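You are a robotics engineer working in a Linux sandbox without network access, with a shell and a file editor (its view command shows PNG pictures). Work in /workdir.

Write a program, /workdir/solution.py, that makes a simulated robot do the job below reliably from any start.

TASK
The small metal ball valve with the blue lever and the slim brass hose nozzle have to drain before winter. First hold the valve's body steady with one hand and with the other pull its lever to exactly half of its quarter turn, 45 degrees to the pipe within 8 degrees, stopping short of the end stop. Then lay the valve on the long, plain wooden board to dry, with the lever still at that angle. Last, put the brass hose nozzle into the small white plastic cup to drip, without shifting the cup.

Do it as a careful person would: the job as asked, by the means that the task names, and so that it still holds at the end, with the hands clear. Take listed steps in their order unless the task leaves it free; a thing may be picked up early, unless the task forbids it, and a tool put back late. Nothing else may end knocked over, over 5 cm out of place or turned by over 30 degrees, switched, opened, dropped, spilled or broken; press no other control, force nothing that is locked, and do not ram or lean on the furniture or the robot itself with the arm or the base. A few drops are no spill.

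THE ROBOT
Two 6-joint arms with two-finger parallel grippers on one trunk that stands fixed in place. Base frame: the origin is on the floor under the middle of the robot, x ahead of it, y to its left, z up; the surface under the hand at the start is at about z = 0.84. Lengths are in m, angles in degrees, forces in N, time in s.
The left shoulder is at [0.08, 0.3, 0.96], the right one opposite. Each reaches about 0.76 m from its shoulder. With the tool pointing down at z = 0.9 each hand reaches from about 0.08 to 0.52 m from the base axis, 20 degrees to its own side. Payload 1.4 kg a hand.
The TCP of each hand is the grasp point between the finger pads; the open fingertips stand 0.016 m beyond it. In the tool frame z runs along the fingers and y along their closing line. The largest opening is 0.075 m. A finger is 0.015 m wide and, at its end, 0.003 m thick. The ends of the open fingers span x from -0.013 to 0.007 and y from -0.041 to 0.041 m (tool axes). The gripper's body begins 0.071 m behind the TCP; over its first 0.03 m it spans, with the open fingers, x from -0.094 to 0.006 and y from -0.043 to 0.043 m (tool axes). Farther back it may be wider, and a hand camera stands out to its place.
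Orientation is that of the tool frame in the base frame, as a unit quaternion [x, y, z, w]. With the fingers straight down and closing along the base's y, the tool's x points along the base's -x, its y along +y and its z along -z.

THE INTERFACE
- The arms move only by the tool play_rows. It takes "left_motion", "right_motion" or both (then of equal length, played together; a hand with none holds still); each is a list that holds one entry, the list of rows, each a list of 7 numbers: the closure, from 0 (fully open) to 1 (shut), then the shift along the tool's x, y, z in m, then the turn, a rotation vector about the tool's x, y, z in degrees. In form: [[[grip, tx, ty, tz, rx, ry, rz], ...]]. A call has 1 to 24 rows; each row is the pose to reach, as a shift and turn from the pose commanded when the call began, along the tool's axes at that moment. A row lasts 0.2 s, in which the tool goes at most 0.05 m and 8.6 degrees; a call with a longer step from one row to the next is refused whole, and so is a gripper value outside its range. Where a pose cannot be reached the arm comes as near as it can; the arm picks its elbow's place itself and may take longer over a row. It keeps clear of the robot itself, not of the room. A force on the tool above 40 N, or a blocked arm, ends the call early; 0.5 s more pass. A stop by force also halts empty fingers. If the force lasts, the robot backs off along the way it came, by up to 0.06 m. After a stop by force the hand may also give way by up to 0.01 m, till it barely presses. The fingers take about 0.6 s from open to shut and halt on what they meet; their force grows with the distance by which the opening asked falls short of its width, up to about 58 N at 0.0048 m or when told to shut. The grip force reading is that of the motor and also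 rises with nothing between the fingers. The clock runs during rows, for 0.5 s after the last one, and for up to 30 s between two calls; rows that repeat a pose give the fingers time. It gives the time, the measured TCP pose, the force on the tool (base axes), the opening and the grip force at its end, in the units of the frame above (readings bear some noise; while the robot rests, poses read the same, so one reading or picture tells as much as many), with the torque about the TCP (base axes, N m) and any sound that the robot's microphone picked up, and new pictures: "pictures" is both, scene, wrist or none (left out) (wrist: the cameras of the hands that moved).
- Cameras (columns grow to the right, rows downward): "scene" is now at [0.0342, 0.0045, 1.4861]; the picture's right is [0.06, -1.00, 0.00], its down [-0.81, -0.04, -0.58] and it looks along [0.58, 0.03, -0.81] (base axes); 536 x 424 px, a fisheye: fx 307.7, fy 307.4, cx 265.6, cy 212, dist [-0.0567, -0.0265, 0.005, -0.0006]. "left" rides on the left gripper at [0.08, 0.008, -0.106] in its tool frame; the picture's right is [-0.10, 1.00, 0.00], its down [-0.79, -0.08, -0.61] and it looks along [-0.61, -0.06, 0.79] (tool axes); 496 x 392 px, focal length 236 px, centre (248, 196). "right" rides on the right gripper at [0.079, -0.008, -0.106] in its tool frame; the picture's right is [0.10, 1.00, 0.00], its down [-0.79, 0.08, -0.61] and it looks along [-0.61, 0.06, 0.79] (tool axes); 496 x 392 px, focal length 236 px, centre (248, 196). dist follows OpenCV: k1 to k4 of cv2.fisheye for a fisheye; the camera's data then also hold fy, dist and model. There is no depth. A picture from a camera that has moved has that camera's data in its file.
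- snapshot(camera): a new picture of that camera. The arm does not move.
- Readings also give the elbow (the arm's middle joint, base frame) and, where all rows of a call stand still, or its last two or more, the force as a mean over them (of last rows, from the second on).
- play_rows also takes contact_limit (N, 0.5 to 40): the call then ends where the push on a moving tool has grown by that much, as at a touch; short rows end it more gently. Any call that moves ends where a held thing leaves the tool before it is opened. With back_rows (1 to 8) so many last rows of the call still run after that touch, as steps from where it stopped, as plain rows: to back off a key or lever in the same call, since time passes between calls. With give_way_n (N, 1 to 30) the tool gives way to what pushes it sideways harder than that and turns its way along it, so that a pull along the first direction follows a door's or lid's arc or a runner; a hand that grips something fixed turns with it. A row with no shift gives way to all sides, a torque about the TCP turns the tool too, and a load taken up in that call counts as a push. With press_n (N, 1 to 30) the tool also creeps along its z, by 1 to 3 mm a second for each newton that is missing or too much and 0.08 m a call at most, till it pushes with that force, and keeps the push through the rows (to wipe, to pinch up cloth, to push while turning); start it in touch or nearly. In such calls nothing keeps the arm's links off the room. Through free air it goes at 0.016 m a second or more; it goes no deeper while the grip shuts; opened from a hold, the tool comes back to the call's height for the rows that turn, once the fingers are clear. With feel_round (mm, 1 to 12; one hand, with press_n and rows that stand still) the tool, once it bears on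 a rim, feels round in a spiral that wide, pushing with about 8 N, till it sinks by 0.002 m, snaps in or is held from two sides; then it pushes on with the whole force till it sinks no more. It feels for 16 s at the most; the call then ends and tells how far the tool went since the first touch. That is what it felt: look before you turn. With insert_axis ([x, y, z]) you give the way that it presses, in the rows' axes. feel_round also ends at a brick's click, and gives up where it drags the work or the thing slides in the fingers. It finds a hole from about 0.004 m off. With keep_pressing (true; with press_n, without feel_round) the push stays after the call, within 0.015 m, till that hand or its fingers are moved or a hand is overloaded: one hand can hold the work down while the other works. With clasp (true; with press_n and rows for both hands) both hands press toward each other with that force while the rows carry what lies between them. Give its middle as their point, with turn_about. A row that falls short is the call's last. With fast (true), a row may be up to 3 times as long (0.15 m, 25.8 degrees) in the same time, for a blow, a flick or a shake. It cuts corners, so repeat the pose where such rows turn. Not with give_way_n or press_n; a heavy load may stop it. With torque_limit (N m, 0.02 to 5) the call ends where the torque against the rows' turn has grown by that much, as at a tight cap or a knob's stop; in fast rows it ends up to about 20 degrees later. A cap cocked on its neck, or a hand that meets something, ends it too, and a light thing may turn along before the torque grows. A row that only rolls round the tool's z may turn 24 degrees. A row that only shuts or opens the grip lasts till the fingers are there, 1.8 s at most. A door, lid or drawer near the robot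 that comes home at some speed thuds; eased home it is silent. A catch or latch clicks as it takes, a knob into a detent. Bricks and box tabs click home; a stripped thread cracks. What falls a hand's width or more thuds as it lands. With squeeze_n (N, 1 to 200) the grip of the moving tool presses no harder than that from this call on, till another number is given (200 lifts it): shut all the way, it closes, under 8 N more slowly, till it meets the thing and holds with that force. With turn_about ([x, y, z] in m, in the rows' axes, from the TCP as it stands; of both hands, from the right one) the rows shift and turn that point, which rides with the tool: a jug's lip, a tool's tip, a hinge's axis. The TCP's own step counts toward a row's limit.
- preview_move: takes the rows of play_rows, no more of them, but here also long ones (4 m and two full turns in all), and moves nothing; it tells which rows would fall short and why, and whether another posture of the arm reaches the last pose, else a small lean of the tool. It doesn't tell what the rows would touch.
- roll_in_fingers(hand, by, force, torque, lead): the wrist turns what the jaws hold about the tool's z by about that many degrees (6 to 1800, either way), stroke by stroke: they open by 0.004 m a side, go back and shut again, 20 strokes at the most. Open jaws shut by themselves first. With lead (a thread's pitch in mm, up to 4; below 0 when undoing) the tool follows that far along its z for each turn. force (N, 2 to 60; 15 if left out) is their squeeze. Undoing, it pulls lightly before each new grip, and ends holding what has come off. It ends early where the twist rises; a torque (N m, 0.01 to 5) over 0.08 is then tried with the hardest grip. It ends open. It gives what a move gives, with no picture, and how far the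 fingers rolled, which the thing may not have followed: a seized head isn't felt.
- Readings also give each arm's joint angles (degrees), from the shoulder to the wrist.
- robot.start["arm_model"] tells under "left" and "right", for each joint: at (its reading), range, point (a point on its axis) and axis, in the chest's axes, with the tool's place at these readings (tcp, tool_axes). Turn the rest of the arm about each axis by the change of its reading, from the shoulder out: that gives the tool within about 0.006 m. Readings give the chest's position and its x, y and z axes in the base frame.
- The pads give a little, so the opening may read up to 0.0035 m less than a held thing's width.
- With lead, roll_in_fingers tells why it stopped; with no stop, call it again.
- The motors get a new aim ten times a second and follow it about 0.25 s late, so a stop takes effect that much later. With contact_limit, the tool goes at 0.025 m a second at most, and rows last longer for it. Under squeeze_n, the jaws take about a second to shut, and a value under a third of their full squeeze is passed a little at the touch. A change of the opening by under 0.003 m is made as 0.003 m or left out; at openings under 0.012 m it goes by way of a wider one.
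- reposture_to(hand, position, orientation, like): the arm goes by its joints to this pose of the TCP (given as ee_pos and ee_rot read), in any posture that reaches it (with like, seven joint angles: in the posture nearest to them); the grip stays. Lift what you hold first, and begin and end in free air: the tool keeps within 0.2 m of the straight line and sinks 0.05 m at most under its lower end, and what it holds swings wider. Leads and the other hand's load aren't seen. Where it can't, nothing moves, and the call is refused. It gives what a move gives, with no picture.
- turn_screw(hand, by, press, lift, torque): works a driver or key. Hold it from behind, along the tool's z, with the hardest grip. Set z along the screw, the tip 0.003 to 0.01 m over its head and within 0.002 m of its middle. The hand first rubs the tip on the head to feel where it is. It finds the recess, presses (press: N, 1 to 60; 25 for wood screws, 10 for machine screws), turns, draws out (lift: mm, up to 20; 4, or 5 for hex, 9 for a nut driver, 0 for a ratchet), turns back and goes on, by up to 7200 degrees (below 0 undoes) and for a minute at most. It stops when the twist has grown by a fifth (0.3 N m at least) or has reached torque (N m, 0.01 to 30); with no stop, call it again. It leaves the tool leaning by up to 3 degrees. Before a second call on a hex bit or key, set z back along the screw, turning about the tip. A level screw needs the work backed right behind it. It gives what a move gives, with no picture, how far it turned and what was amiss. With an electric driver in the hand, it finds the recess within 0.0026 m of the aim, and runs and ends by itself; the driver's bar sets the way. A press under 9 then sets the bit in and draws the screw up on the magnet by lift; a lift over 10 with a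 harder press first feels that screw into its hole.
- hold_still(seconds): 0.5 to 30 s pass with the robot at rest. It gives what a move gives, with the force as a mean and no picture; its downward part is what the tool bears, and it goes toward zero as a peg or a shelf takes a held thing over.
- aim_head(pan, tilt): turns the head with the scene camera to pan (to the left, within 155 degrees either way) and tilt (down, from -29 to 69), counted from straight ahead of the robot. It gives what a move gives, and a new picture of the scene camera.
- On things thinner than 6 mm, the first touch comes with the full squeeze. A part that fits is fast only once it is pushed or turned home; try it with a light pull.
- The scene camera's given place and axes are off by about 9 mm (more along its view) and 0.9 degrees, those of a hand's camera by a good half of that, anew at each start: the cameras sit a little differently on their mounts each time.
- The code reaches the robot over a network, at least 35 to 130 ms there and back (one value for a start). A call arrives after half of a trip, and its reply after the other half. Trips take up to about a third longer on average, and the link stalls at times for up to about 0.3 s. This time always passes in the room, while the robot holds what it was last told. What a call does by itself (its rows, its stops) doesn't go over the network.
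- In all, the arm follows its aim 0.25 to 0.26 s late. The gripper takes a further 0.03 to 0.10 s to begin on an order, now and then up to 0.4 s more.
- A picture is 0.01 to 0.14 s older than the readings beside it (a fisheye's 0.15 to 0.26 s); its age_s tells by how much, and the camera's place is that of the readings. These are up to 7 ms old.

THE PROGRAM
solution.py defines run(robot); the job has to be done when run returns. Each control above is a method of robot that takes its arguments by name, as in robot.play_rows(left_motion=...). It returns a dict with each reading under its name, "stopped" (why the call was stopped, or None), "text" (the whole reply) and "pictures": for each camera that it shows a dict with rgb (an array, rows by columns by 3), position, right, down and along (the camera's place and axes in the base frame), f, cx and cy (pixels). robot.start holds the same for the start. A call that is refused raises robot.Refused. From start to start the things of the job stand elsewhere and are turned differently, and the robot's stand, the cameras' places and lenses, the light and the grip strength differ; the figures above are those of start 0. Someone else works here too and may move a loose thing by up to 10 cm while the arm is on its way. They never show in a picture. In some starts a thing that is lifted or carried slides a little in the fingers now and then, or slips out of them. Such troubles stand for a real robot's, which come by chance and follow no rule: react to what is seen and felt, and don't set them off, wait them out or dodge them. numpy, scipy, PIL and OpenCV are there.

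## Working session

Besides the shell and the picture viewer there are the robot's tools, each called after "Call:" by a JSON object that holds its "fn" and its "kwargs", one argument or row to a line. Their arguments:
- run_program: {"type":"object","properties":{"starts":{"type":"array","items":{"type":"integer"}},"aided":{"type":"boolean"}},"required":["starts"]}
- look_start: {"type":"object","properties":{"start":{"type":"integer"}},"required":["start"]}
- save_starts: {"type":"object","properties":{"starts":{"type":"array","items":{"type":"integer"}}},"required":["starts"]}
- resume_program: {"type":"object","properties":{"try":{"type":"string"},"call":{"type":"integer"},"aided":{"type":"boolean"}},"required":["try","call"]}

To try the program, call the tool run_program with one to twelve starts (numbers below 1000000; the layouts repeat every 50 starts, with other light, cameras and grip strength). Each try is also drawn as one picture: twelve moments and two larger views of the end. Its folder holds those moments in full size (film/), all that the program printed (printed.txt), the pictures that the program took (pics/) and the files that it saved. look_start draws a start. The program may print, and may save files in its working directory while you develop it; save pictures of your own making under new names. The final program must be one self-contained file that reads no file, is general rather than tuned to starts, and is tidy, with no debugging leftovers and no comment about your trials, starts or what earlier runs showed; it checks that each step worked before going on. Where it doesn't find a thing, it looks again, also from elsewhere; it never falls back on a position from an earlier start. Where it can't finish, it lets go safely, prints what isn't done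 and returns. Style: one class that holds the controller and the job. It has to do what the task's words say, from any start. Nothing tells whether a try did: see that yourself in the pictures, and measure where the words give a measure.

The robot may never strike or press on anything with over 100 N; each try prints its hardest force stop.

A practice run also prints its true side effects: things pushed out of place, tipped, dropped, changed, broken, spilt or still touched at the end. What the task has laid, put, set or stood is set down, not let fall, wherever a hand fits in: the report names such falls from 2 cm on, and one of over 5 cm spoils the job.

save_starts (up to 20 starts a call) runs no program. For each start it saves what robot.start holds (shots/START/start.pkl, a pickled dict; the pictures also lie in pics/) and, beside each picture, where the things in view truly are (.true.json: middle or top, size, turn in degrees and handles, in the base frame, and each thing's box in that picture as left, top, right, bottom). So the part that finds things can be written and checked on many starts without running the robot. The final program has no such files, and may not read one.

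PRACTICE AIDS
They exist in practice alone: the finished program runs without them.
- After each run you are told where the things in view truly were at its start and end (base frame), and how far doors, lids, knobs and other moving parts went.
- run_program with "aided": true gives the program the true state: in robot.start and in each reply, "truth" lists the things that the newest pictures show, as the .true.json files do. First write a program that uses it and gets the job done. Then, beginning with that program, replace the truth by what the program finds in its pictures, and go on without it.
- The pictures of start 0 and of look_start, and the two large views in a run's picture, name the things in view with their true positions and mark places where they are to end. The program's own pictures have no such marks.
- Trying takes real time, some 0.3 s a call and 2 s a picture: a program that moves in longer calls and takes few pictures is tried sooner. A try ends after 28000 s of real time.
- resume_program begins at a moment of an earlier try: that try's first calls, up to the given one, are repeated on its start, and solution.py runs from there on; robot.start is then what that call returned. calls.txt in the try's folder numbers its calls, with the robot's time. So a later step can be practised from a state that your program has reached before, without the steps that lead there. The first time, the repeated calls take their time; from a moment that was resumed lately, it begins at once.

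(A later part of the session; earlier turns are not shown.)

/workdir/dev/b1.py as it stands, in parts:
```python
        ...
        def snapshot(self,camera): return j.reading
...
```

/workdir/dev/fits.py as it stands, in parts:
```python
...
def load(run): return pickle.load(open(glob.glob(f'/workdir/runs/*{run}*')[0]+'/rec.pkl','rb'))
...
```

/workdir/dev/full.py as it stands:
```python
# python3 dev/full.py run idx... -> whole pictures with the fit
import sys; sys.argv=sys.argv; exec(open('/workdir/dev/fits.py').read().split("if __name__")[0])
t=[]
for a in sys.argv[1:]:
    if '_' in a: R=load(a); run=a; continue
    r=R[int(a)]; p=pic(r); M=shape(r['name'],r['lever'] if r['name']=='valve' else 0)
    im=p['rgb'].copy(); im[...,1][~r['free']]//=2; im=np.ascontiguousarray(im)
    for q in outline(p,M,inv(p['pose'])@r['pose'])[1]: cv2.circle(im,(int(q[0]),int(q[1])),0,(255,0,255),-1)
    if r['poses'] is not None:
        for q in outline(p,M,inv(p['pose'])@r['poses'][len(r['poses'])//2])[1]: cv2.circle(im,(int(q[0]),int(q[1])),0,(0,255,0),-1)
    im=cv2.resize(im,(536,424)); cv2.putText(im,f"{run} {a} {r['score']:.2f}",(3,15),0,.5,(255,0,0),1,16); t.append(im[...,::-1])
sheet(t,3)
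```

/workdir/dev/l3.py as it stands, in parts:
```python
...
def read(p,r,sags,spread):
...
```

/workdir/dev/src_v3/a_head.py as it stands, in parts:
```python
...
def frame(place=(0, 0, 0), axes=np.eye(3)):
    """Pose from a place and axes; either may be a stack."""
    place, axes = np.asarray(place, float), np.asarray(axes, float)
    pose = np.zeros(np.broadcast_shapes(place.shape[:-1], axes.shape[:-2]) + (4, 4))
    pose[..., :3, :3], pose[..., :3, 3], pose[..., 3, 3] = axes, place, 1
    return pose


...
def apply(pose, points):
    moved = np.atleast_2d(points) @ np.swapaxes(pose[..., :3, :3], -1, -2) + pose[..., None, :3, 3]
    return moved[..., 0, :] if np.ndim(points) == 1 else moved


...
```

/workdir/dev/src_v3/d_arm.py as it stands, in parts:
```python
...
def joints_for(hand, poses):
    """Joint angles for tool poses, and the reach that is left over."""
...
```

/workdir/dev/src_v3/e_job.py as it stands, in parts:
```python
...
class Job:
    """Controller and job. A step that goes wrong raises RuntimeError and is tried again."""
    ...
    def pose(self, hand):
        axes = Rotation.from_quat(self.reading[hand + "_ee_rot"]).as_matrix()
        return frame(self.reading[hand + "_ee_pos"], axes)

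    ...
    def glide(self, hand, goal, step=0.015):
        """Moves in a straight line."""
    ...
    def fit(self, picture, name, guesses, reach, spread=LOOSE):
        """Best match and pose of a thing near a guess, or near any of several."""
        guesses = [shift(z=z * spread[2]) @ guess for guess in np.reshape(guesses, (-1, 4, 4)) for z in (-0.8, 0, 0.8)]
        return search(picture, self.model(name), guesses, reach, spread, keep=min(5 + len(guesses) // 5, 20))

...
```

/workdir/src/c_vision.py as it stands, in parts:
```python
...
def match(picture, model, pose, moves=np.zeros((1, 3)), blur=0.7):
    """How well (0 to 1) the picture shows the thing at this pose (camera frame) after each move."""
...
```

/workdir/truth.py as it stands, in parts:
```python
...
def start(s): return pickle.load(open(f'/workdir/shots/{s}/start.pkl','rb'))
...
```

View /workdir/pics/m1.png

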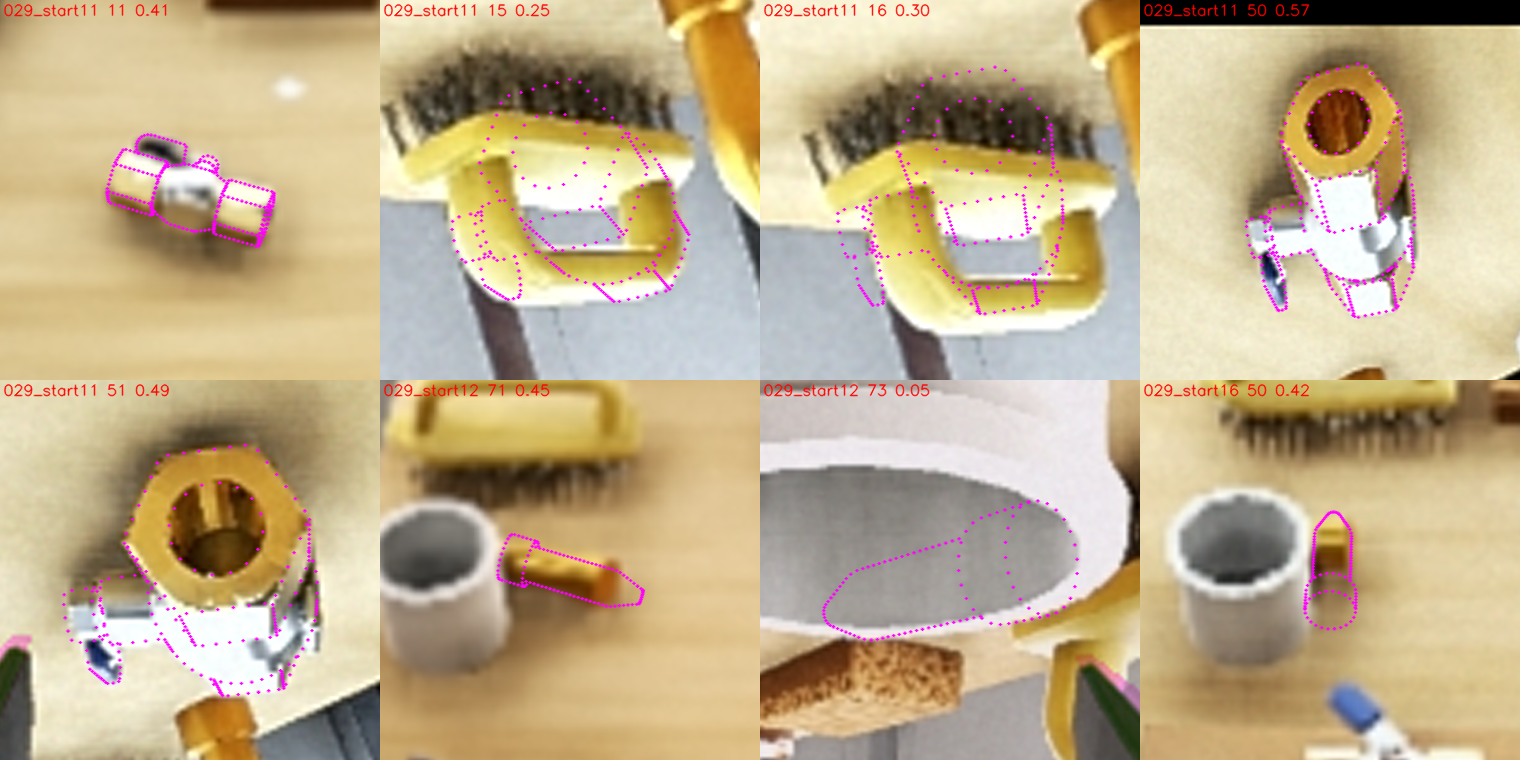

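View /workdir/pics/m.png

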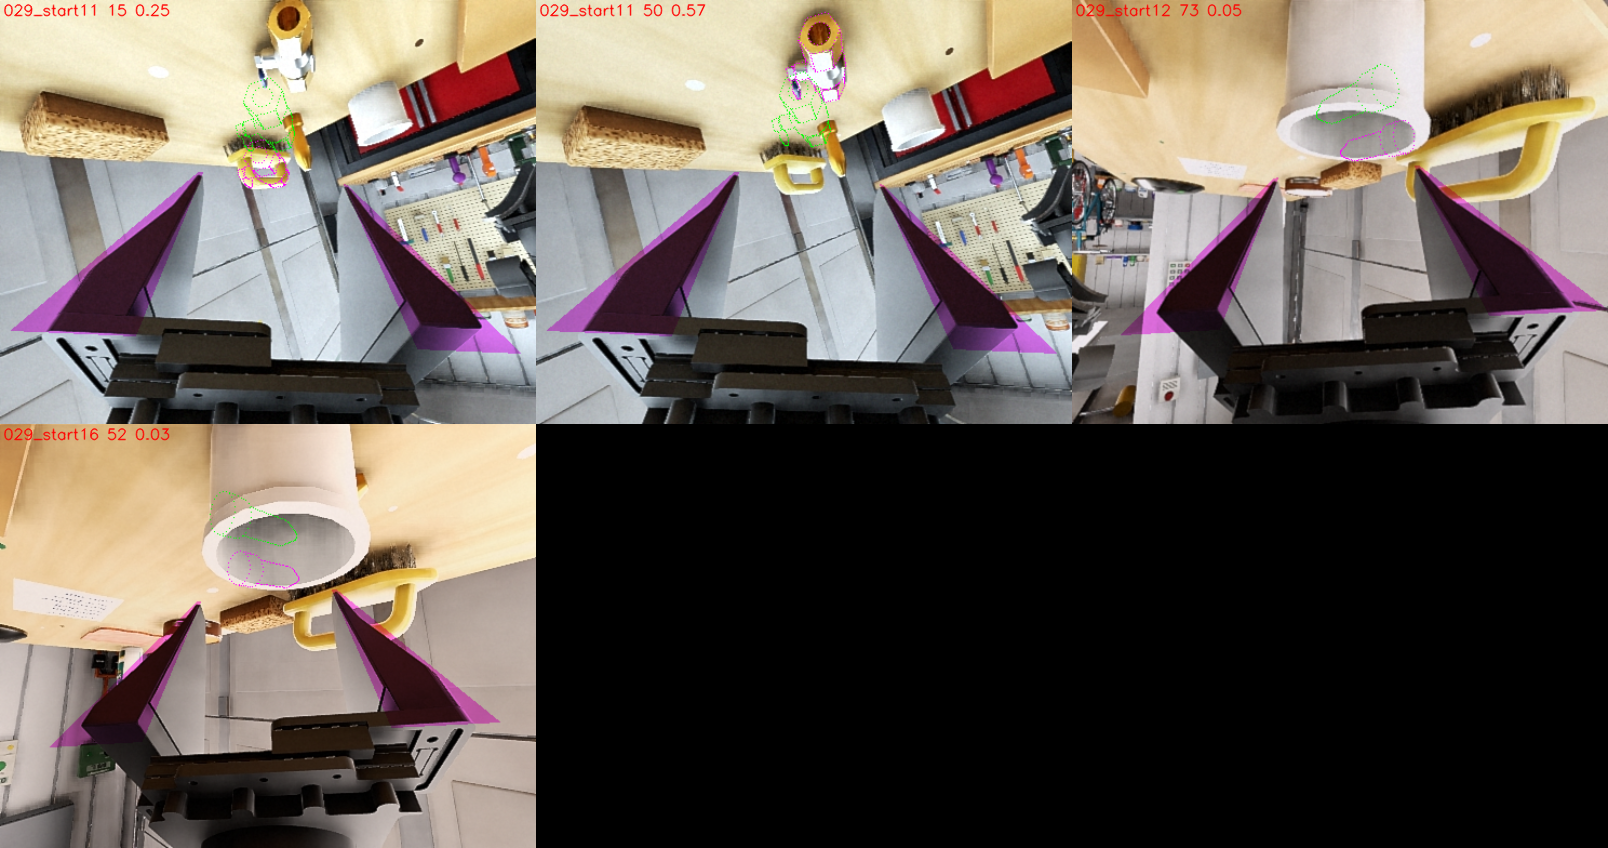

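```bash
cd /workdir && sed -n 58,150p runs/029_start12/log.txt | cut -c1-170 | grep -v "head_error\|out of reach"; echo; sed -n 205,236p runs/029_start16/log.txt | cut -c1-190; sed -n 12,32p runs/029_start11/log.txt | cut -c1-150
```

```text
    travel l [400 150 1080|155 25 -180] miss [-2, 3, 3] clear 205 #45
    travel l [330 360 1030|180 10 180] miss [4, -2, -1] clear 171 #48
    fit13 valve 0.29 [760 102 840|64 -1 0] d [10, 22, 0]
    travel r [400 -150 1080|-155 25 180] miss [-5, 0, 3] clear 225 #51
    travel r [330 -360 1030|180 10 180] miss [4, 1, -2] clear 170 #53
    fit14 valve 0.33 [830 184 840|-90 0 0] d [0, 24, 0]
  board[452 155 840|97 0 0] nozzle[635 24 840|0 0 0] cup[628 176 840|0 0 0] valve[570 -80 861|-42 0 105]
  > pick valve t=95 #53
    choose_grasp <valve right c0.58 o52 D [-31 9 19|-141 10 -102]>
    travel r [471 -62 947|115 34 143] miss [-3, 3, 7] clear 73 #54
    fit15 valve 0.52 [573 -78 864|-40 1 105] d [3, 1, -2]
    fit16 valve 0.52 [572 -78 864|-40 1 106] d [9, 7, -4]
    = find [573 -78 864|-40 1 105]
    choose_grasp <valve right c0.58 o52 D [-31 9 19|-141 10 -102]>
    > take <valve right c0.58 o52 D [-31 9 19|-141 10 -102]> [573 -78 864|-40 1 105] t=108 #55
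      travel r [499 -68 917|117 33 144] miss [-1, 0, 2] clear 29 #56
      fit17 valve 0.50 [573 -80 863|-40 1 106] d [0, -2, 0]
      settle r [518 -73 884|117 32 143] miss [0, -1, 0] clear -1 #58
      fit18 valve 0.49 [573 -79 863|-40 1 105] d [0, 1, 0]
      settle r [536 -75 867|117 33 143] miss [0, 1, 2] clear -10 #61
      fit19 valve 0.39 [574 -78 863|-38 1 106] d [1, 1, 0]
      settle r [536 -75 867|118 33 142] miss [0, 1, 2] clear -9 #62
         TRUE ball valve ([0.561, -0.091, 0.857], -41.0, 89)
      grip r 0.0254
         TRUE ball valve ([0.548, -0.099, 0.866], -40.0, 84)
      fit20 valve 0.35 [562 -82 868|-41 1 86] d [-3, 5, 0]
      hold [-26 13 24|-146 19 -114] 0.0254
  > set_lever t=118 #65
    > present_valve t=118 #65
      = choose_posture [528 120 981|108 5 -57]
         TRUE ball valve ([0.607, 0.018, 0.963], 30.0, 56)
         TRUE ball valve ([0.527, 0.123, 1.01], 105.0, 52)
         TRUE ball valve ([0.523, 0.122, 1.0], 105.0, 55)
      travel r [510 88 986|-36 -19 -71] miss [12, 6, 11] clear 32 #68
         TRUE ball valve ([0.523, 0.123, 1.0], 105.0, 55)
         TRUE ball valve ([0.522, 0.123, 1.0], 105.0, 55)
         TRUE ball valve ([0.522, 0.123, 0.999], 105.0, 55)
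         TRUE ball valve ([0.52, 0.122, 0.996], 105.0, 55)
      settle r [510 88 986|-36 -19 -71] miss [9, 6, 8] clear 29 #75
         TRUE ball valve ([0.52, 0.122, 0.995], 105.0, 55)
      travel l [436 214 1072|-139 -22 -122] miss [-2, 1, 4] clear 186 #76
      settle l [452 184 1053|-139 -22 -122] miss [-1, 1, 3] clear 162 #77
      fit21 valve 0.62 [537 118 990|100 6 -63] d [3, 2, 16]
         TRUE ball valve ([0.519, 0.122, 0.995], 105.0, 55)
      settle l [446 193 1019|-144 -26 -96] miss [2, -1, -3] clear 82 #79
      fit22 valve 0.62 [534 123 987|103 4 -65] d [-3, 3, -5]
      lever 1
      = choose_posture [540 119 1031|123 6 -71]
         TRUE ball valve ([0.514, 0.117, 1.045], 128.0, 60)
      travel r [536 86 1036|-16 -24 -72] miss [-7, 1, 6] clear 72 #82
         TRUE ball valve ([0.522, 0.115, 1.039], 128.0, 60)
      settle r [536 86 1036|-16 -24 -72] miss [0, 0, 1] clear 68 #83
         TRUE ball valve ([0.522, 0.115, 1.04], 128.0, 60)
      travel l [408 175 1102|-124 -9 -115] miss [-1, 1, 2] clear 215 #84
      settle l [437 152 1086|-124 -9 -115] miss [-4, 1, 2] clear 197 #85
      fit23 valve 0.64 [538 117 1036|122 9 -69] d [-6, -2, 14]
         TRUE ball valve ([0.523, 0.115, 1.04], 128.0, 60)
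      settle l [423 151 1054|-124 -24 -91] miss [3, -1, 5] clear 116 #87
      fit24 valve 0.61 [537 120 1035|126 8 -69] d [0, 1, -2]
      lever 0
      = choose_posture [504 119 1018|110 1 -62]
         TRUE ball valve ([0.513, 0.121, 1.02], 119.0, 54)
      travel r [494 86 1020|-33 -14 -73] miss [25, 7, -3] clear 52 #90
         TRUE ball valve ([0.508, 0.121, 1.02], 117.0, 53)
         TRUE ball valve ([0.505, 0.12, 1.022], 115.0, 53)
         TRUE ball valve ([0.499, 0.119, 1.023], 113.0, 52)
         TRUE ball valve ([0.494, 0.116, 1.022], 113.0, 51)
      settle r [494 86 1020|-33 -14 -73] miss [3, 1, -1] clear 66 #94
      travel l [402 201 1111|-136 -15 -123] miss [-2, 0, -3] clear 218 #95
      settle l [421 173 1090|-136 -15 -123] miss [0, 2, 6] clear 206 #96
      fit25 valve 0.65 [512 115 1015|107 4 -60] d [4, -2, 8]
      settle l [415 178 1053|-135 -29 -101] miss [2, -1, -2] clear 116 #98
      fit26 valve 0.63 [507 119 1013|110 2 -61] d [-5, 2, -3]
      lever -1
         TRUE ball valve ([0.493, 0.117, 1.022], 113.0, 51)
      ! drain_valve/set_lever/present_valve: RuntimeError('the left hand cannot follow the lever')
> recover t=173 #100

  > nozzle_in_cup t=213 #131
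    > survey cup t=213 #131
      fit34 cup 0.74 [608 86 841|0 0 0] d [18, 6, 1]
    board[462 23 840|90 0 0] nozzle[642 -11 840|0 0 0] cup[608 86 840|0 0 0] valve[468 1 860|88 0 0]
  = nozzle_in_cup False
  > survey nozzle cup t=219 #133
    fit35 nozzle 0.69 [640 -11 841|0 0 0] d [-30, 69, 1]
    fit36 cup 0.73 [608 86 841|0 0 0] d [18, 6, 1]
  board[462 23 840|90 0 0] nozzle[640 -11 840|0 0 0] cup[608 86 840|0 0 0] valve[468 1 860|88 0 0]
  > pick nozzle t=221 #135
    choose_grasp <nozzle right c0.73 o75 D [0 0 63|-120 60 180]>
    travel r [603 -75 971|-120 60 180] miss [-3, -9, 0] clear 72 #136
    fit37 nozzle 0.63 [630 -1 820|0 7 4] d [-5, 7, -25]
    = find [630 -1 820|0 7 4]
    head_error [0.015, 0.005, 0.0] [635 -4 840|0 0 0]
    choose_grasp <nozzle right c0.73 o75 D [0 0 63|-120 60 -180]>
    > take <nozzle right c0.73 o75 D [0 0 63|-120 60 -180]> [630 -1 820|0 7 4] t=226 #137
      travel r [619 -44 922|-134 59 164] miss [0, -1, 3] clear 26 #138
      fit38 nozzle 0.64 [637 -4 823|0 8 3] d [7, -2, 3]
      head_error [0.007, 0.007, 0.0] [643 -6 840|0 0 0]
      settle r [636 -26 898|-133 58 165] miss [1, 1, 1] clear 15 #143
      fit39 nozzle 0.69 [644 -5 824|0 8 2] d [7, -1, 1]
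      head_error [-0.0, 0.008, 0.0] [650 -6 840|0 0 0]
      ~ STOP stopped in row 2 (right hand): the arm was blocked; the commanded pose is now the measured one
      ! drain_nozzle/pick/take/settle: RuntimeError('a move was stopped: stopped in row 2 (right hand): the arm was blocked; the commanded pose is now the measured one')
> recover t=235 #147
  grip r 0.0746
  ~ STOP stopped in row 7 (right hand): the arm was blocked; the commanded pose is now the measured one
  ! recover: RuntimeError('a move was stopped: stopped in row 7 (right hand): the arm was blocked; the commanded pose is now the measured one')
> recover t=240 #150
  grip r 0.0746
  travel r [330 -360 1030|180 10 180] miss [5, -2, 3] clear 175 #154
travel r [330 -360 1030|180 10 180] miss [3, -3, 1] clear 173 #12
mount [ 5.2  1.5 -1.1] [-4.4 -3.5  4.3]
> drain_valve t=15 #12
  > survey board valve nozzle cup t=15 #12
    fit0 board 0.62 [371 83 839|93 0 0] d [21, 3, -1]
    fit1 valve 0.49 [534 -79 840|101 0 0] d [24, 1, 0]
    fit2 nozzle 0.39 [633 87 840|0 0 0] d [-37, 7, 0]
    fit3 cup 0.55 [528 161 841|0 0 0] d [18, 1, 1]
  board[371 83 840|93 0 0] valve[534 -79 840|101 0 0] nozzle[633 87 840|0 0 0] cup[528 161 840|0 0 0]
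  > pick valve t=16 #14
    choose_grasp <valve right c0.17 o75 D [-31 0 21|170 40 180]>
    travel r [560 -161 954|-85 40 -173] miss [-7, 2, 8] clear 60 #15
    fit4 valve 0.65 [527 -87 834|102 0 6] d [-4, -8, -10]
    = find [527 -87 834|102 0 6]
    head_error [0.004, 0.008, 0.0] [530 -87 840|102 0 0]
    choose_grasp <valve right c0.22 o75 D [-31 0 21|165 40 180]>
    > take <valve right c0.22 o75 D [-31 0 21|165 40 180]> [527 -87 834|102 0 6] t=28 #16
      travel r [539 -149 908|-98 39 173] miss [2, 2, -2] clear 20 #17
      fit5 valve 0.61 [537 -86 838|102 0 6] d [9, 1, 4]
      head_error [-0.006, 0.007, 0.0] [540 -86 840|102 0 0]
      settle r [547 -132 878|-97 38 173] miss [-1, 0, 2] clear 17 #19
```

```bash
cd /workdir && sed -n 140,156p runs/029_start16/calls.txt; cp solution.py dev/keep.py; cat src/a_head.py src/b_shapes.py src/c_vision.py src/d_arm.py src/e_job.py > solution.py; cat >> solution.py <<'EOF'

def run(robot):
    print(robot.start['text'])
    r=robot.hold_still(seconds=0.5); print(r['text'])
    robot.snapshot(camera='scene'); robot.snapshot(camera='right')
EOF
```

```text
140 229.2 s play_rows
141 229.9 s play_rows
142 230.7 s play_rows
143 231.7 s play_rows
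144 231.7 s snapshot
145 232.8 s play_rows
146 233.5 s play_rows
147 235.0 s play_rows
148 236.0 s hold_still
149 237.4 s play_rows
150 239.9 s play_rows
151 240.9 s hold_still
152 242.3 s play_rows
153 244.2 s play_rows
154 248.4 s play_rows
155 249.5 s aim_head
156 249.6 s snapshot
```

Call:
{"fn": "resume_program", "kwargs": {
  "try": "029_start16",
  "call": 147
}}

```text
start 16: the program ran to its end; ended at 236 s after 3 calls; force stops 0; side effects: none; picture: runs/030_start16/film.png
truly, at the start (base frame, m): ball valve middle [0.584, -0.123, 0.862], turned 177.0 degrees; ball valve lever middle [0.569, -0.122, 0.888], turned to 0.0 degrees (shut 90.0, open 0.0); oak shelf board middle [0.46, 0.033, 0.85], turned -90.0 degrees; hose nozzle middle [0.644, 0.0, 0.882], turned -67.0 degrees; mixing cup middle [0.601, 0.095, 0.873], turned -61.0 degrees; chore list middle [0.585, -0.28, 0.84], its own corners [[0.634, -0.206, 0.84], [0.524, -0.215, 0.84], [0.536, -0.355, 0.84], [0.646, -0.345, 0.84]], 100% lying open; trailer hubcap middle [0.49, -0.55, 0.853], turned -90.0 degrees; wheel cloth middle [0.727, -0.447, 0.843], its own corners [[0.796, -0.522, 0.844], [0.799, -0.383, 0.843], [0.661, -0.375, 0.845], [0.658, -0.514, 0.843]], 100% lying open; tin of paste wax middle [0.78, -0.26, 0.853], turned 90.0 degrees; sanding block middle [0.79, -0.1, 0.855], turned 90.0 degrees; waxing brush middle [0.77, 0.06, 0.882], turned 90.0 degrees
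truly, at the end (base frame, m): ball valve middle [0.465, 0.011, 0.882], turned 88.0 degrees; ball valve lever middle [0.476, 0.021, 0.908], turned to 46.0 degrees (shut 90.0, open 0.0); oak shelf board middle [0.46, 0.033, 0.85], turned -90.0 degrees; hose nozzle middle [0.644, 0.0, 0.882], turned -67.0 degrees; mixing cup middle [0.601, 0.095, 0.873], turned -61.0 degrees; waxing brush middle [0.77, 0.06, 0.882], turned 90.0 degrees; sanding block middle [0.79, -0.1, 0.855], turned 90.0 degrees; chore list middle [0.585, -0.28, 0.84], its own corners [[0.634, -0.206, 0.84], [0.524, -0.215, 0.84], [0.536, -0.355, 0.84], [0.646, -0.345, 0.84]], 100% lying open; tin of paste wax middle [0.78, -0.26, 0.853], turned 90.0 degrees
truly, parts that move: ball valve lever turns from 90 (shut) to 0 (open) degrees: 0 at the start, 0 to 46 on the way, 46 at the end
t: 235.0
left_ee_pos: [0.3309, 0.3605, 1.0323]
left_ee_rot: [0.0, 0.996, -0.007, 0.091]
left_wrist_force: [-0.1, -0.2, -0.1]
left_moment: [-0.02, 0.02, -0.01]
left_gripper_width: 0.0338
left_gripper_force: 0.1
left_joint angles: [-12.5, 2.5, 0.0, 89.1, 78.3, 87.0, -12.2]
left_elbow: [0.0911, 0.307, 1.2239]
right_ee_pos: [0.6631, -0.0023, 0.9311]
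right_ee_rot: [-0.409, 0.752, 0.285, 0.431]
right_wrist_force: [8.9, 2.4, 0.7]
right_moment: [-0.01, 0.07, 0.01]
right_gripper_width: 0.0746
right_gripper_force: 0.1
right_joint angles: [18.6, 70.3, 0.0, 24.0, 31.7, 52.5, -18.9]
right_elbow: [0.3149, -0.2141, 1.0489]
right joints allow a turn about the tool's z of: [0.0, -100.0]
chest position: [-0.0, 0.0004, 0.9601]
chest axes: [[1.0, 0.0, 0.0], [0.0, 1.0, 0.0], [0.0, 0.0, 1.0]]
head pan, tilt: [0.0, 42.0]
stops so far: 1
stopped in row 2 (right hand): the arm was blocked; the commanded pose is now the measured one
t: 236.0
left_ee_pos: [0.3309, 0.3605, 1.0323]
left_ee_rot: [0.0, 0.996, -0.007, 0.091]
left_wrist_force: [-1.0, 0.3, 0.4]
left_mean force: [0.12, -0.09, -0.32]
left_moment: [0.01, -0.05, 0.02]
left_gripper_width: 0.0338
left_gripper_force: 0.0
left_joint angles: [-12.5, 2.5, 0.0, 89.1, 78.3, 87.0, -12.2]
left_elbow: [0.0911, 0.307, 1.2239]
right_ee_pos: [0.6619, -0.0028, 0.9271]
right_ee_rot: [-0.409, 0.754, 0.287, 0.427]
right_wrist_force: [7.5, 2.3, 0.1]
right_mean force: [7.94, 2.26, 0.49]
right_moment: [-0.02, 0.07, -0.01]
right_gripper_width: 0.0746
right_gripper_force: 0.0
right_joint angles: [18.6, 70.3, 0.0, 24.6, 31.7, 52.4, -18.9]
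right_elbow: [0.314, -0.2141, 1.0489]
chest position: [-0.0, 0.0004, 0.9601]
chest axes: [[1.0, 0.0, 0.0], [0.0, 1.0, 0.0], [0.0, 0.0, 1.0]]
head pan, tilt: [0.0, 42.0]
stops so far: 1
```

```bash
cd /workdir && sed -n 28,42p runs/029_start11/log.txt | cut -c1-150; python3 dev/full.py 029_start11 4 7 8 51 52 029_start16 39
```

```text
    > take <valve right c0.22 o75 D [-31 0 21|165 40 180]> [527 -87 834|102 0 6] t=28 #16
      travel r [539 -149 908|-98 39 173] miss [2, 2, -2] clear 20 #17
      fit5 valve 0.61 [537 -86 838|102 0 6] d [9, 1, 4]
      head_error [-0.006, 0.007, 0.0] [540 -86 840|102 0 0]
      settle r [547 -132 878|-97 38 173] miss [-1, 0, 2] clear 17 #19
      fit6 valve 0.59 [539 -88 837|102 0 5] d [2, -2, 0]
      head_error [-0.008, 0.009, 0.0] [542 -88 840|102 0 0]
      settle r [547 -118 858|-97 38 174] miss [1, 0, 0] clear -2 #21
      fit7 valve 0.55 [541 -90 837|102 1 5] d [2, -1, 0]
      head_error [-0.01, 0.01, 0.0] [543 -89 840|102 0 0]
      settle r [549 -119 858|-97 38 174] miss [-1, 1, 0] clear -2 #22
         TRUE ball valve ([0.538, -0.087, 0.862], 86.0, 0)
      grip r 0.0258
         TRUE ball valve ([0.543, -0.088, 0.903], 85.0, 1)
         TRUE ball valve ([0.544, -0.088, 0.905], 85.0, 2)
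```

View /workdir/pics/m.png

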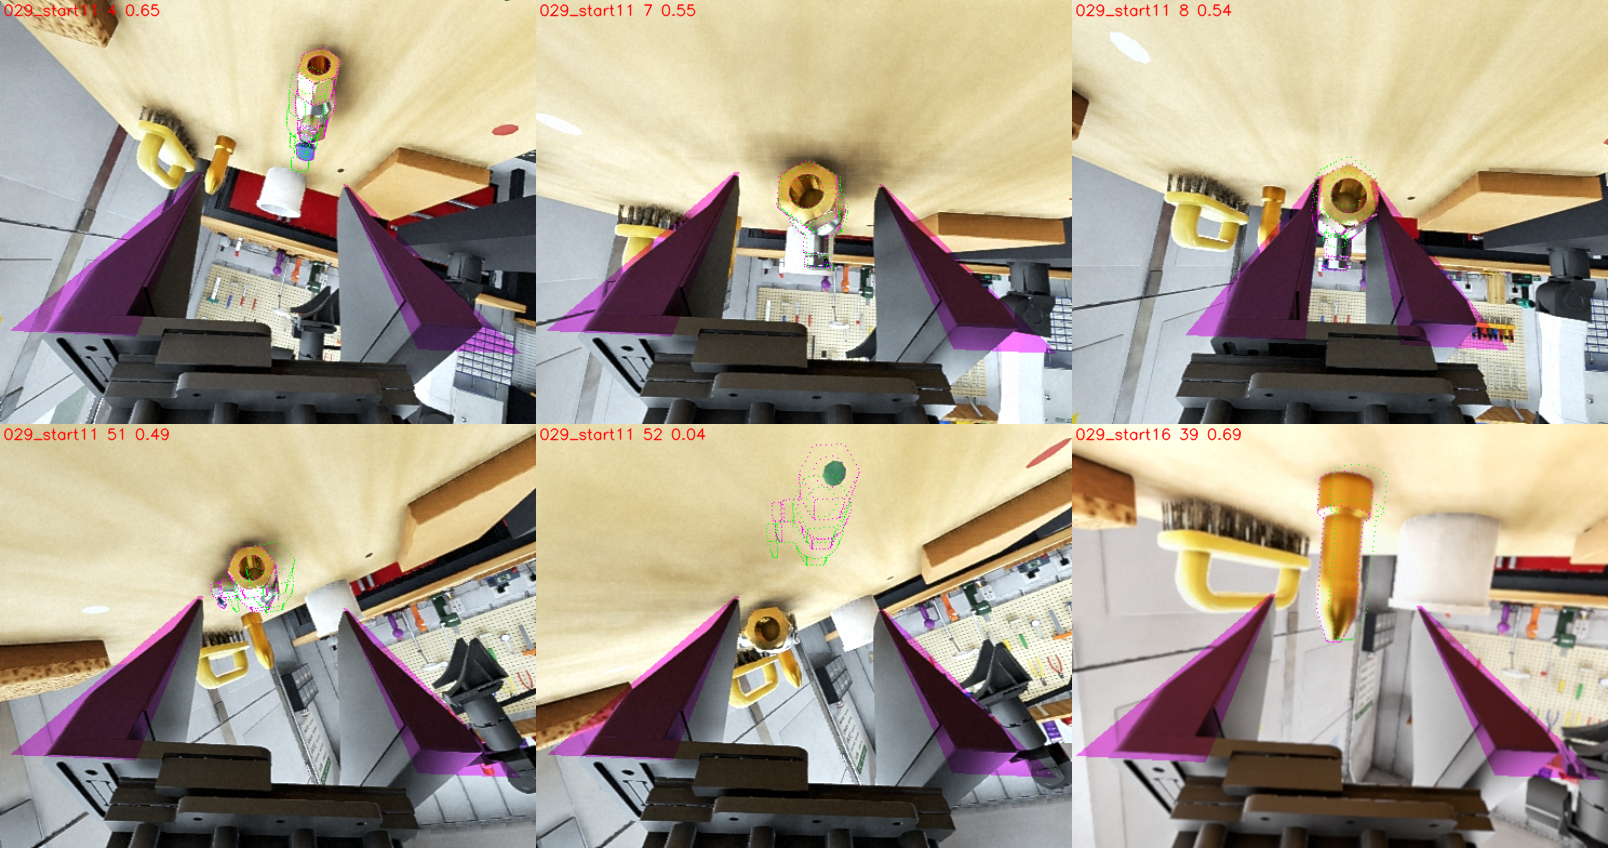

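```bash
cd /workdir && sed -n 74,92p runs/029_start11/calls.txt; cat src/a_head.py src/b_shapes.py src/c_vision.py src/d_arm.py src/e_job.py > solution.py; cat >> solution.py <<'EOF'

def run(robot):
    j=Job.__new__(Job); j.robot=robot; j.reading=robot.start; j.load=None; j.closure=dict(left=0.,right=0.)
    def P(x,y,z,a,b,c): return frame(np.array([x,y,z])/1000, Rotation.from_euler('ZYX',[a,b,c],degrees=True).as_matrix())
    def tell():
        r=j.reading; print(r['right_ee_pos'],r['right_joint angles'],r['right_wrist_force'],r['right_moment'],joints_for('right',j.pose('right')[None])[0].round(1), [l[:200] for l in r['text'].split('\n') if 'short' in l])
    tell()
    goal=P(539,-128,854,-145,27,136); print(joints_for('right',goal[None]))
    robot.snapshot(camera='right'); robot.snapshot(camera='scene')
    for k in range(5):
        j.glide('right',goal); tell(); robot.snapshot(camera='right')
    robot.snapshot(camera='scene')
EOF
```

```text
74 177.4 s snapshot
75 189.6 s play_rows
76 189.7 s snapshot
77 191.6 s play_rows
78 191.7 s snapshot
79 192.8 s play_rows
80 193.7 s play_rows
81 194.5 s play_rows
82 195.4 s play_rows
83 196.2 s play_rows
84 197.1 s play_rows
85 197.9 s play_rows
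86 198.9 s play_rows
87 199.1 s snapshot
88 200.3 s hold_still
89 201.8 s play_rows
90 204.3 s play_rows
91 205.5 s hold_still
92 206.9 s play_rows
```

Call:
{"fn": "resume_program", "kwargs": {
  "try": "029_start11",
  "call": 78
}}

```text
start 11: the program ran to its end; ended at 198 s after 13 calls; force stops 0; side effects: spare ball valve was dropped, not set down; ball valve was let fall 8 cm into its place; picture: runs/031_start11/film.png
truly, at the start (base frame, m): ball valve middle [0.532, -0.087, 0.862], turned 101.0 degrees; ball valve lever middle [0.529, -0.072, 0.888], turned to 0.0 degrees (shut 90.0, open 0.0); oak shelf board middle [0.37, 0.074, 0.85], turned -86.0 degrees; hose nozzle middle [0.633, 0.078, 0.882], turned 52.0 degrees; mixing cup middle [0.527, 0.153, 0.873], turned 117.0 degrees; chore list middle [0.535, -0.33, 0.84], its own corners [[0.584, -0.256, 0.84], [0.474, -0.265, 0.84], [0.486, -0.405, 0.84], [0.596, -0.395, 0.84]], 100% lying open; trailer hubcap middle [0.44, -0.6, 0.853], turned -90.0 degrees; tin of paste wax middle [0.73, -0.31, 0.853], turned 90.0 degrees; wheel cloth middle [0.677, -0.497, 0.843], its own corners [[0.746, -0.572, 0.844], [0.749, -0.433, 0.843], [0.611, -0.425, 0.845], [0.608, -0.564, 0.843]], 100% lying open; sanding block middle [0.74, -0.15, 0.855], turned 90.0 degrees; waxing brush middle [0.72, 0.111, 0.882], turned 90.0 degrees
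truly, at the end (base frame, m): ball valve middle [0.557, -0.078, 0.856], turned 68.0 degrees; ball valve lever middle [0.585, -0.074, 0.849], turned to -0.0 degrees (shut 90.0, open 0.0); oak shelf board middle [0.37, 0.074, 0.85], turned -86.0 degrees; hose nozzle middle [0.633, 0.078, 0.882], turned 52.0 degrees; mixing cup middle [0.527, 0.153, 0.873], turned 117.0 degrees; chore list middle [0.535, -0.33, 0.84], its own corners [[0.584, -0.256, 0.84], [0.474, -0.265, 0.84], [0.486, -0.405, 0.84], [0.596, -0.395, 0.84]], 100% lying open; sanding block middle [0.74, -0.15, 0.855], turned 90.0 degrees; tin of paste wax middle [0.73, -0.31, 0.853], turned 90.0 degrees; waxing brush middle [0.72, 0.111, 0.882], turned 90.0 degrees
truly, parts that move: ball valve lever turns from 90 (shut) to 0 (open) degrees: 0 at the start, 0 to 0 on the way, -0 at the end
[0.5271, -0.1435, 0.8785] [6.2, 68.9, 0.0, 28.2, 83.6, 41.6, -42.0] [11.2, -1.3, 0.3] [-0.04, 0.1, -0.01] [[  6.2  69.   28.1  83.8  48.4 -42. ]] []
(array([[  7.34674427,  79.7254089 ,  13.75      ,  89.48399859,
         50.07439752, -40.11633146]]), array([-0.01341154]))
[0.5286, -0.1384, 0.8619] [6.7, 75.1, 0.0, 19.9, 87.0, 41.1, -41.2] [7.3, -0.4, -2.9] [-0.05, 0.09, 0.02] [[  6.7  76.   18.2  87.9  48.9 -41.3]] ['right hand out of reach, approached as far as the arm can: row 2 (row 2: joint 4 at its end (1 is at the shoulder); short by 0.011 m and 1.0 degrees)']
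[0.5278, -0.1351, 0.8626] [6.8, 76.2, 0.0, 17.9, 88.0, 40.4, -40.9] [3.8, 0.2, -3.0] [0.06, 0.14, 0.03] [[  6.8  76.8  16.7  88.7  49.6 -40.9]] ['right hand out of reach, approached as far as the arm can: row 1 (row 1: joint 4 at its end (1 is at the shoulder); short by 0.006 m and 1.0 degrees)']
[0.5453, -0.1327, 0.8904] [6.9, 73.8, 0.0, 15.7, 85.7, 40.4, -40.7] [-0.9, -0.4, 3.4] [-0.09, -0.09, -0.01] [[  6.9  72.6  18.   84.4  49.5 -40.6]] ['right hand out of reach, approached as far as the arm can: row 1 (row 1: joint 4 at its end (1 is at the shoulder); short by 0.007 m and 1.0 degrees)']
[0.539, -0.1327, 0.8837] [6.9, 73.8, 0.0, 17.3, 86.2, 40.3, -40.6] [-2.9, -1.4, 2.3] [-0.11, -0.17, -0.02] [[  6.9  73.2  18.7  85.4  49.7 -40.6]] ['right hand out of reach, approached as far as the arm can: row 1 (row 1: joint 4 at its end (1 is at the shoulder); short by 0.004 m and 1.0 degrees)']
[0.5307, -0.1339, 0.8788] [6.6, 75.9, 0.0, 15.2, 89.4, 39.2, -39.7] [-1.2, -3.0, 6.8] [-0.08, -0.19, -0.04] [[  6.6  76.6  13.8  90.1  50.7 -39.6]] ['right hand out of reach, approached as far as the arm can: row 1 (row 1: joint 4 at its end (1 is at the shoulder); short by 0.003 m and 1.0 degrees)']
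```

```bash
cd /workdir && ls runs/031_start11/pics/*.png | tail -9; python3 - <<'EOF'
import cv2,glob,numpy as np
f=sorted(glob.glob('/workdir/runs/031_start11/pics/*_right.png'))[-6:]
s=sorted(glob.glob('/workdir/runs/031_start11/pics/*_scene.png'))[-2:]
t=[cv2.resize(cv2.imread(x),(400,316)) for x in f]+[cv2.resize(cv2.imread(x)[170:328,230:430],(400,316),interpolation=cv2.INTER_CUBIC) for x in s]
cv2.imwrite('/workdir/pics/m.png',np.vstack([np.hstack(t[:4]),np.hstack(t[4:])]))
EOF
```

```text
runs/031_start11/pics/097_right.png
runs/031_start11/pics/098_right.png
runs/031_start11/pics/099_scene.png
runs/031_start11/pics/101_right.png
runs/031_start11/pics/103_right.png
runs/031_start11/pics/105_right.png
runs/031_start11/pics/107_right.png
runs/031_start11/pics/109_right.png
runs/031_start11/pics/110_scene.png
```

View /workdir/pics/m.png

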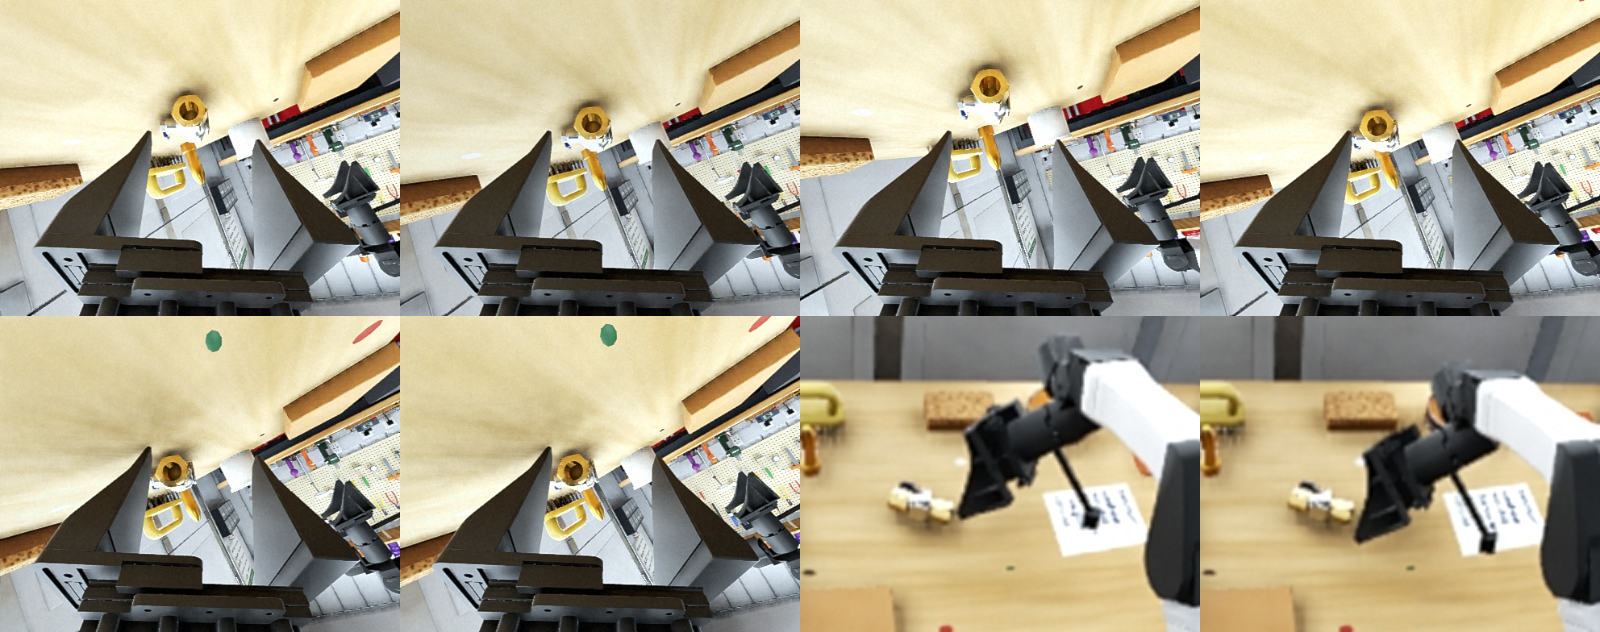

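```bash
cd /workdir && cat > dev/k1.py <<'EOF'
import sys
exec(open('/workdir/dev/fits.py').read().split("if __name__")[0])
exec(open('/workdir/src/d_arm.py').read())
import re,ast,os
rows=[]
for d in sorted(glob.glob('/workdir/runs/02[0-9]*')):
    if not os.path.exists(d+'/rec.pkl'): continue
    R=pickle.load(open(d+'/rec.pkl','rb')); T={}; hand=None
    for l in open(d+'/log.txt'):
        s=l.strip(); m=re.match(r'TRUE (.*?) ([\(\-\d].*)',s)
        if m: T[m[1]]=ast.literal_eval(m[2])
        m=re.match(r'(travel|settle) ([lr])',s)
        if m: hand={'l':'left','r':'right'}[m[2]]
        m=re.match(r'fit(\d+)',s)
        if m:
            r=R[int(m[1])]; p=r['pic']
            if 'dist' in p or r['score']<0.45 or 'pick' not in r['where'] or 'check_hold' in r['where']: continue
            n={'valve':'ball valve','nozzle':'hose nozzle'}[r['name']]
            mid=apply(r['pose'],[0,0,0.0425 if n[0]=='h' else 0.022 if T[n][2]<20 else .017])
            tool_=p['tool']; e=(mid-np.array(T[n][0]))*1000
            j,sp=joints_for(hand,tool_[None])
            way=np.eye(3)[2] if T[n][2]<20 else None
            tiltv=np.cross([0,0,1],r['pose'][:3,2]) if way is not None else np.zeros(3)
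            rows.append((sp[0]*1000,d.split('/')[-1],m[1],hand[0],r['name'][0],j[0].round().astype(int).tolist(),e.round().astype(int).tolist(),int(np.degrees(norm(tiltv)))))
rows.sort()
for r in rows[:45]: print('%.0f'%r[0],*r[1:])
a=np.array([[r[0],norm(r[6]),r[7]] for r in rows])
for lo,hi in ((0,5),(5,10),(10,20),(20,40),(40,300)):
    k=(a[:,0]>=lo)&(a[:,0]<hi); print(lo,hi,k.sum(),a[k,1:].mean(0).round(1),a[k,1:].max(0).round())
EOF
python3 dev/k1.py
```

```text
0 020_start4 133 r n [15, 76, 16, 32, 9, -7] [2, 0, 4] 3
0 020_start4 125 r n [16, 82, 18, 10, 4, -2] [34, 23, 6] 2
4 029_start11 51 r v [6, 69, 28, 83, 48, -42] [-17, -1, -29] 0
10 029_start11 4 r v [8, 52, 36, 80, 40, -81] [-2, 0, -6] 5
10 026_start22 4 r v [35, 57, 36, 62, -47, 58] [7, -2, 1] 3
10 028_start4 25 r n [16, 69, 37, 12, 2, -5] [3, 5, 3] 3
11 029_start11 50 r v [2, 55, 37, 75, 45, -32] [-27, 2, -23] 0
11 029_start11 5 r v [9, 58, 37, 80, 40, -75] [7, 1, -3] 5
11 026_start13 6 r v [20, 65, 38, 27, 22, -18] [2, 9, 8] 3
13 027_start8 8 r v [15, 65, 40, 39, 23, -26] [3, -3, -3] 2
13 026_start13 100 r v [60, 48, 40, 72, -35, 58] [2, 9, 8] 3
14 029_start11 6 r v [11, 60, 41, 74, 40, -73] [9, -1, -3] 5
15 020_start9 17 r v [4, 58, 41, 77, 50, -46] [-2, 0, 1] 0
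16 026_start8 43 r v [14, 48, 43, 80, 36, -93] [-5, 3, 0] 3
17 020_start4 130 r n [24, 46, 43, 58, -13, 19] [-12, 3, 12] 1
17 027_start8 28 l n [1, 49, 43, 62, -50, 58] [7, -16, 0] 3
17 029_start11 7 r v [12, 61, 44, 68, 40, -71] [11, -2, -3] 5
18 020_start4 7 r v [20, 43, 44, 76, 10, -29] [3, 6, -1] 1
18 029_start12 4 r v [37, 49, 44, 61, -31, 47] [1, 0, 4] 0
18 026_start13 116 r v [59, 46, 44, 69, -34, 56] [1, 8, 9] 2
19 020_start0 12 r v [10, 45, 45, 57, 13, -20] [4, 5, 2] 2
19 029_start12 5 r v [37, 54, 45, 58, -34, 53] [1, -1, 4] 0
21 026_start8 10 r v [13, 60, 46, 39, 27, -30] [4, 1, -4] 1
21 029_start16 39 r n [17, 61, 46, 24, 39, -20] [6, -6, -16] 8
21 026_start13 5 r v [19, 58, 47, 26, 23, -19] [4, 9, 7] 1
21 027_start8 7 r v [13, 59, 47, 39, 27, -29] [3, -3, -5] 4
22 020_start0 13 r v [4, 53, 47, 51, 35, -47] [2, -1, 3] 2
22 029_start12 7 r v [35, 59, 47, 49, -34, 51] [0, 0, 5] 0
23 020_start9 16 r v [18, 40, 48, 76, 12, -38] [1, 5, 6] 0
23 020_start1 36 l n [-22, 43, 48, 53, 0, 0] [62, -42, -21] 56
23 020_start1 46 l n [-22, 43, 48, 53, 0, 0] [52, -36, -15] 1
23 020_start1 61 l n [-22, 42, 48, 53, 0, 0] [61, -40, -18] 56
23 020_start1 56 l n [-22, 43, 48, 53, 0, 0] [63, -40, -20] 56
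24 020_start7 4 r v [19, 40, 48, 63, 6, -13] [15, 14, 8] 5
24 020_start1 51 l n [-22, 42, 49, 53, 0, 0] [54, -37, -16] 56
24 020_start1 41 l n [-22, 42, 49, 53, 0, 0] [59, -38, -19] 56
24 029_start12 6 r v [36, 56, 49, 51, -34, 52] [-1, 2, 4] 1
24 026_start22 50 r v [43, 44, 49, 60, -7, 14] [4, 3, 2] 0
24 020_start1 26 l n [-22, 42, 49, 53, 0, 0] [52, -35, -13] 1
25 026_start10 76 r v [47, 54, 50, 45, 7, -12] [-4, 11, 9] 1
25 020_start1 31 l n [-22, 42, 50, 52, 0, 0] [61, -39, -19] 56
26 028_start8 7 r v [13, 58, 50, 37, 27, -30] [2, -1, -4] 3
26 020_start9 33 l n [-32, 43, 50, 60, 23, -35] [4, -8, 11] 3
26 020_start4 132 r n [15, 58, 50, 13, 5, -5] [2, 0, 3] 4
26 028_start8 6 r v [12, 53, 50, 41, 28, -31] [-1, -2, -4] 3
0 5 3 [26.5  1.7] [41.  3.]
5 10 2 [6.8 4. ] [7. 5.]
10 20 17 [10.4  2.2] [36.  5.]
20 40 92 [14.8  5.7] [78. 56.]
40 300 245 [10.7  2.9] [60. 10.]
```

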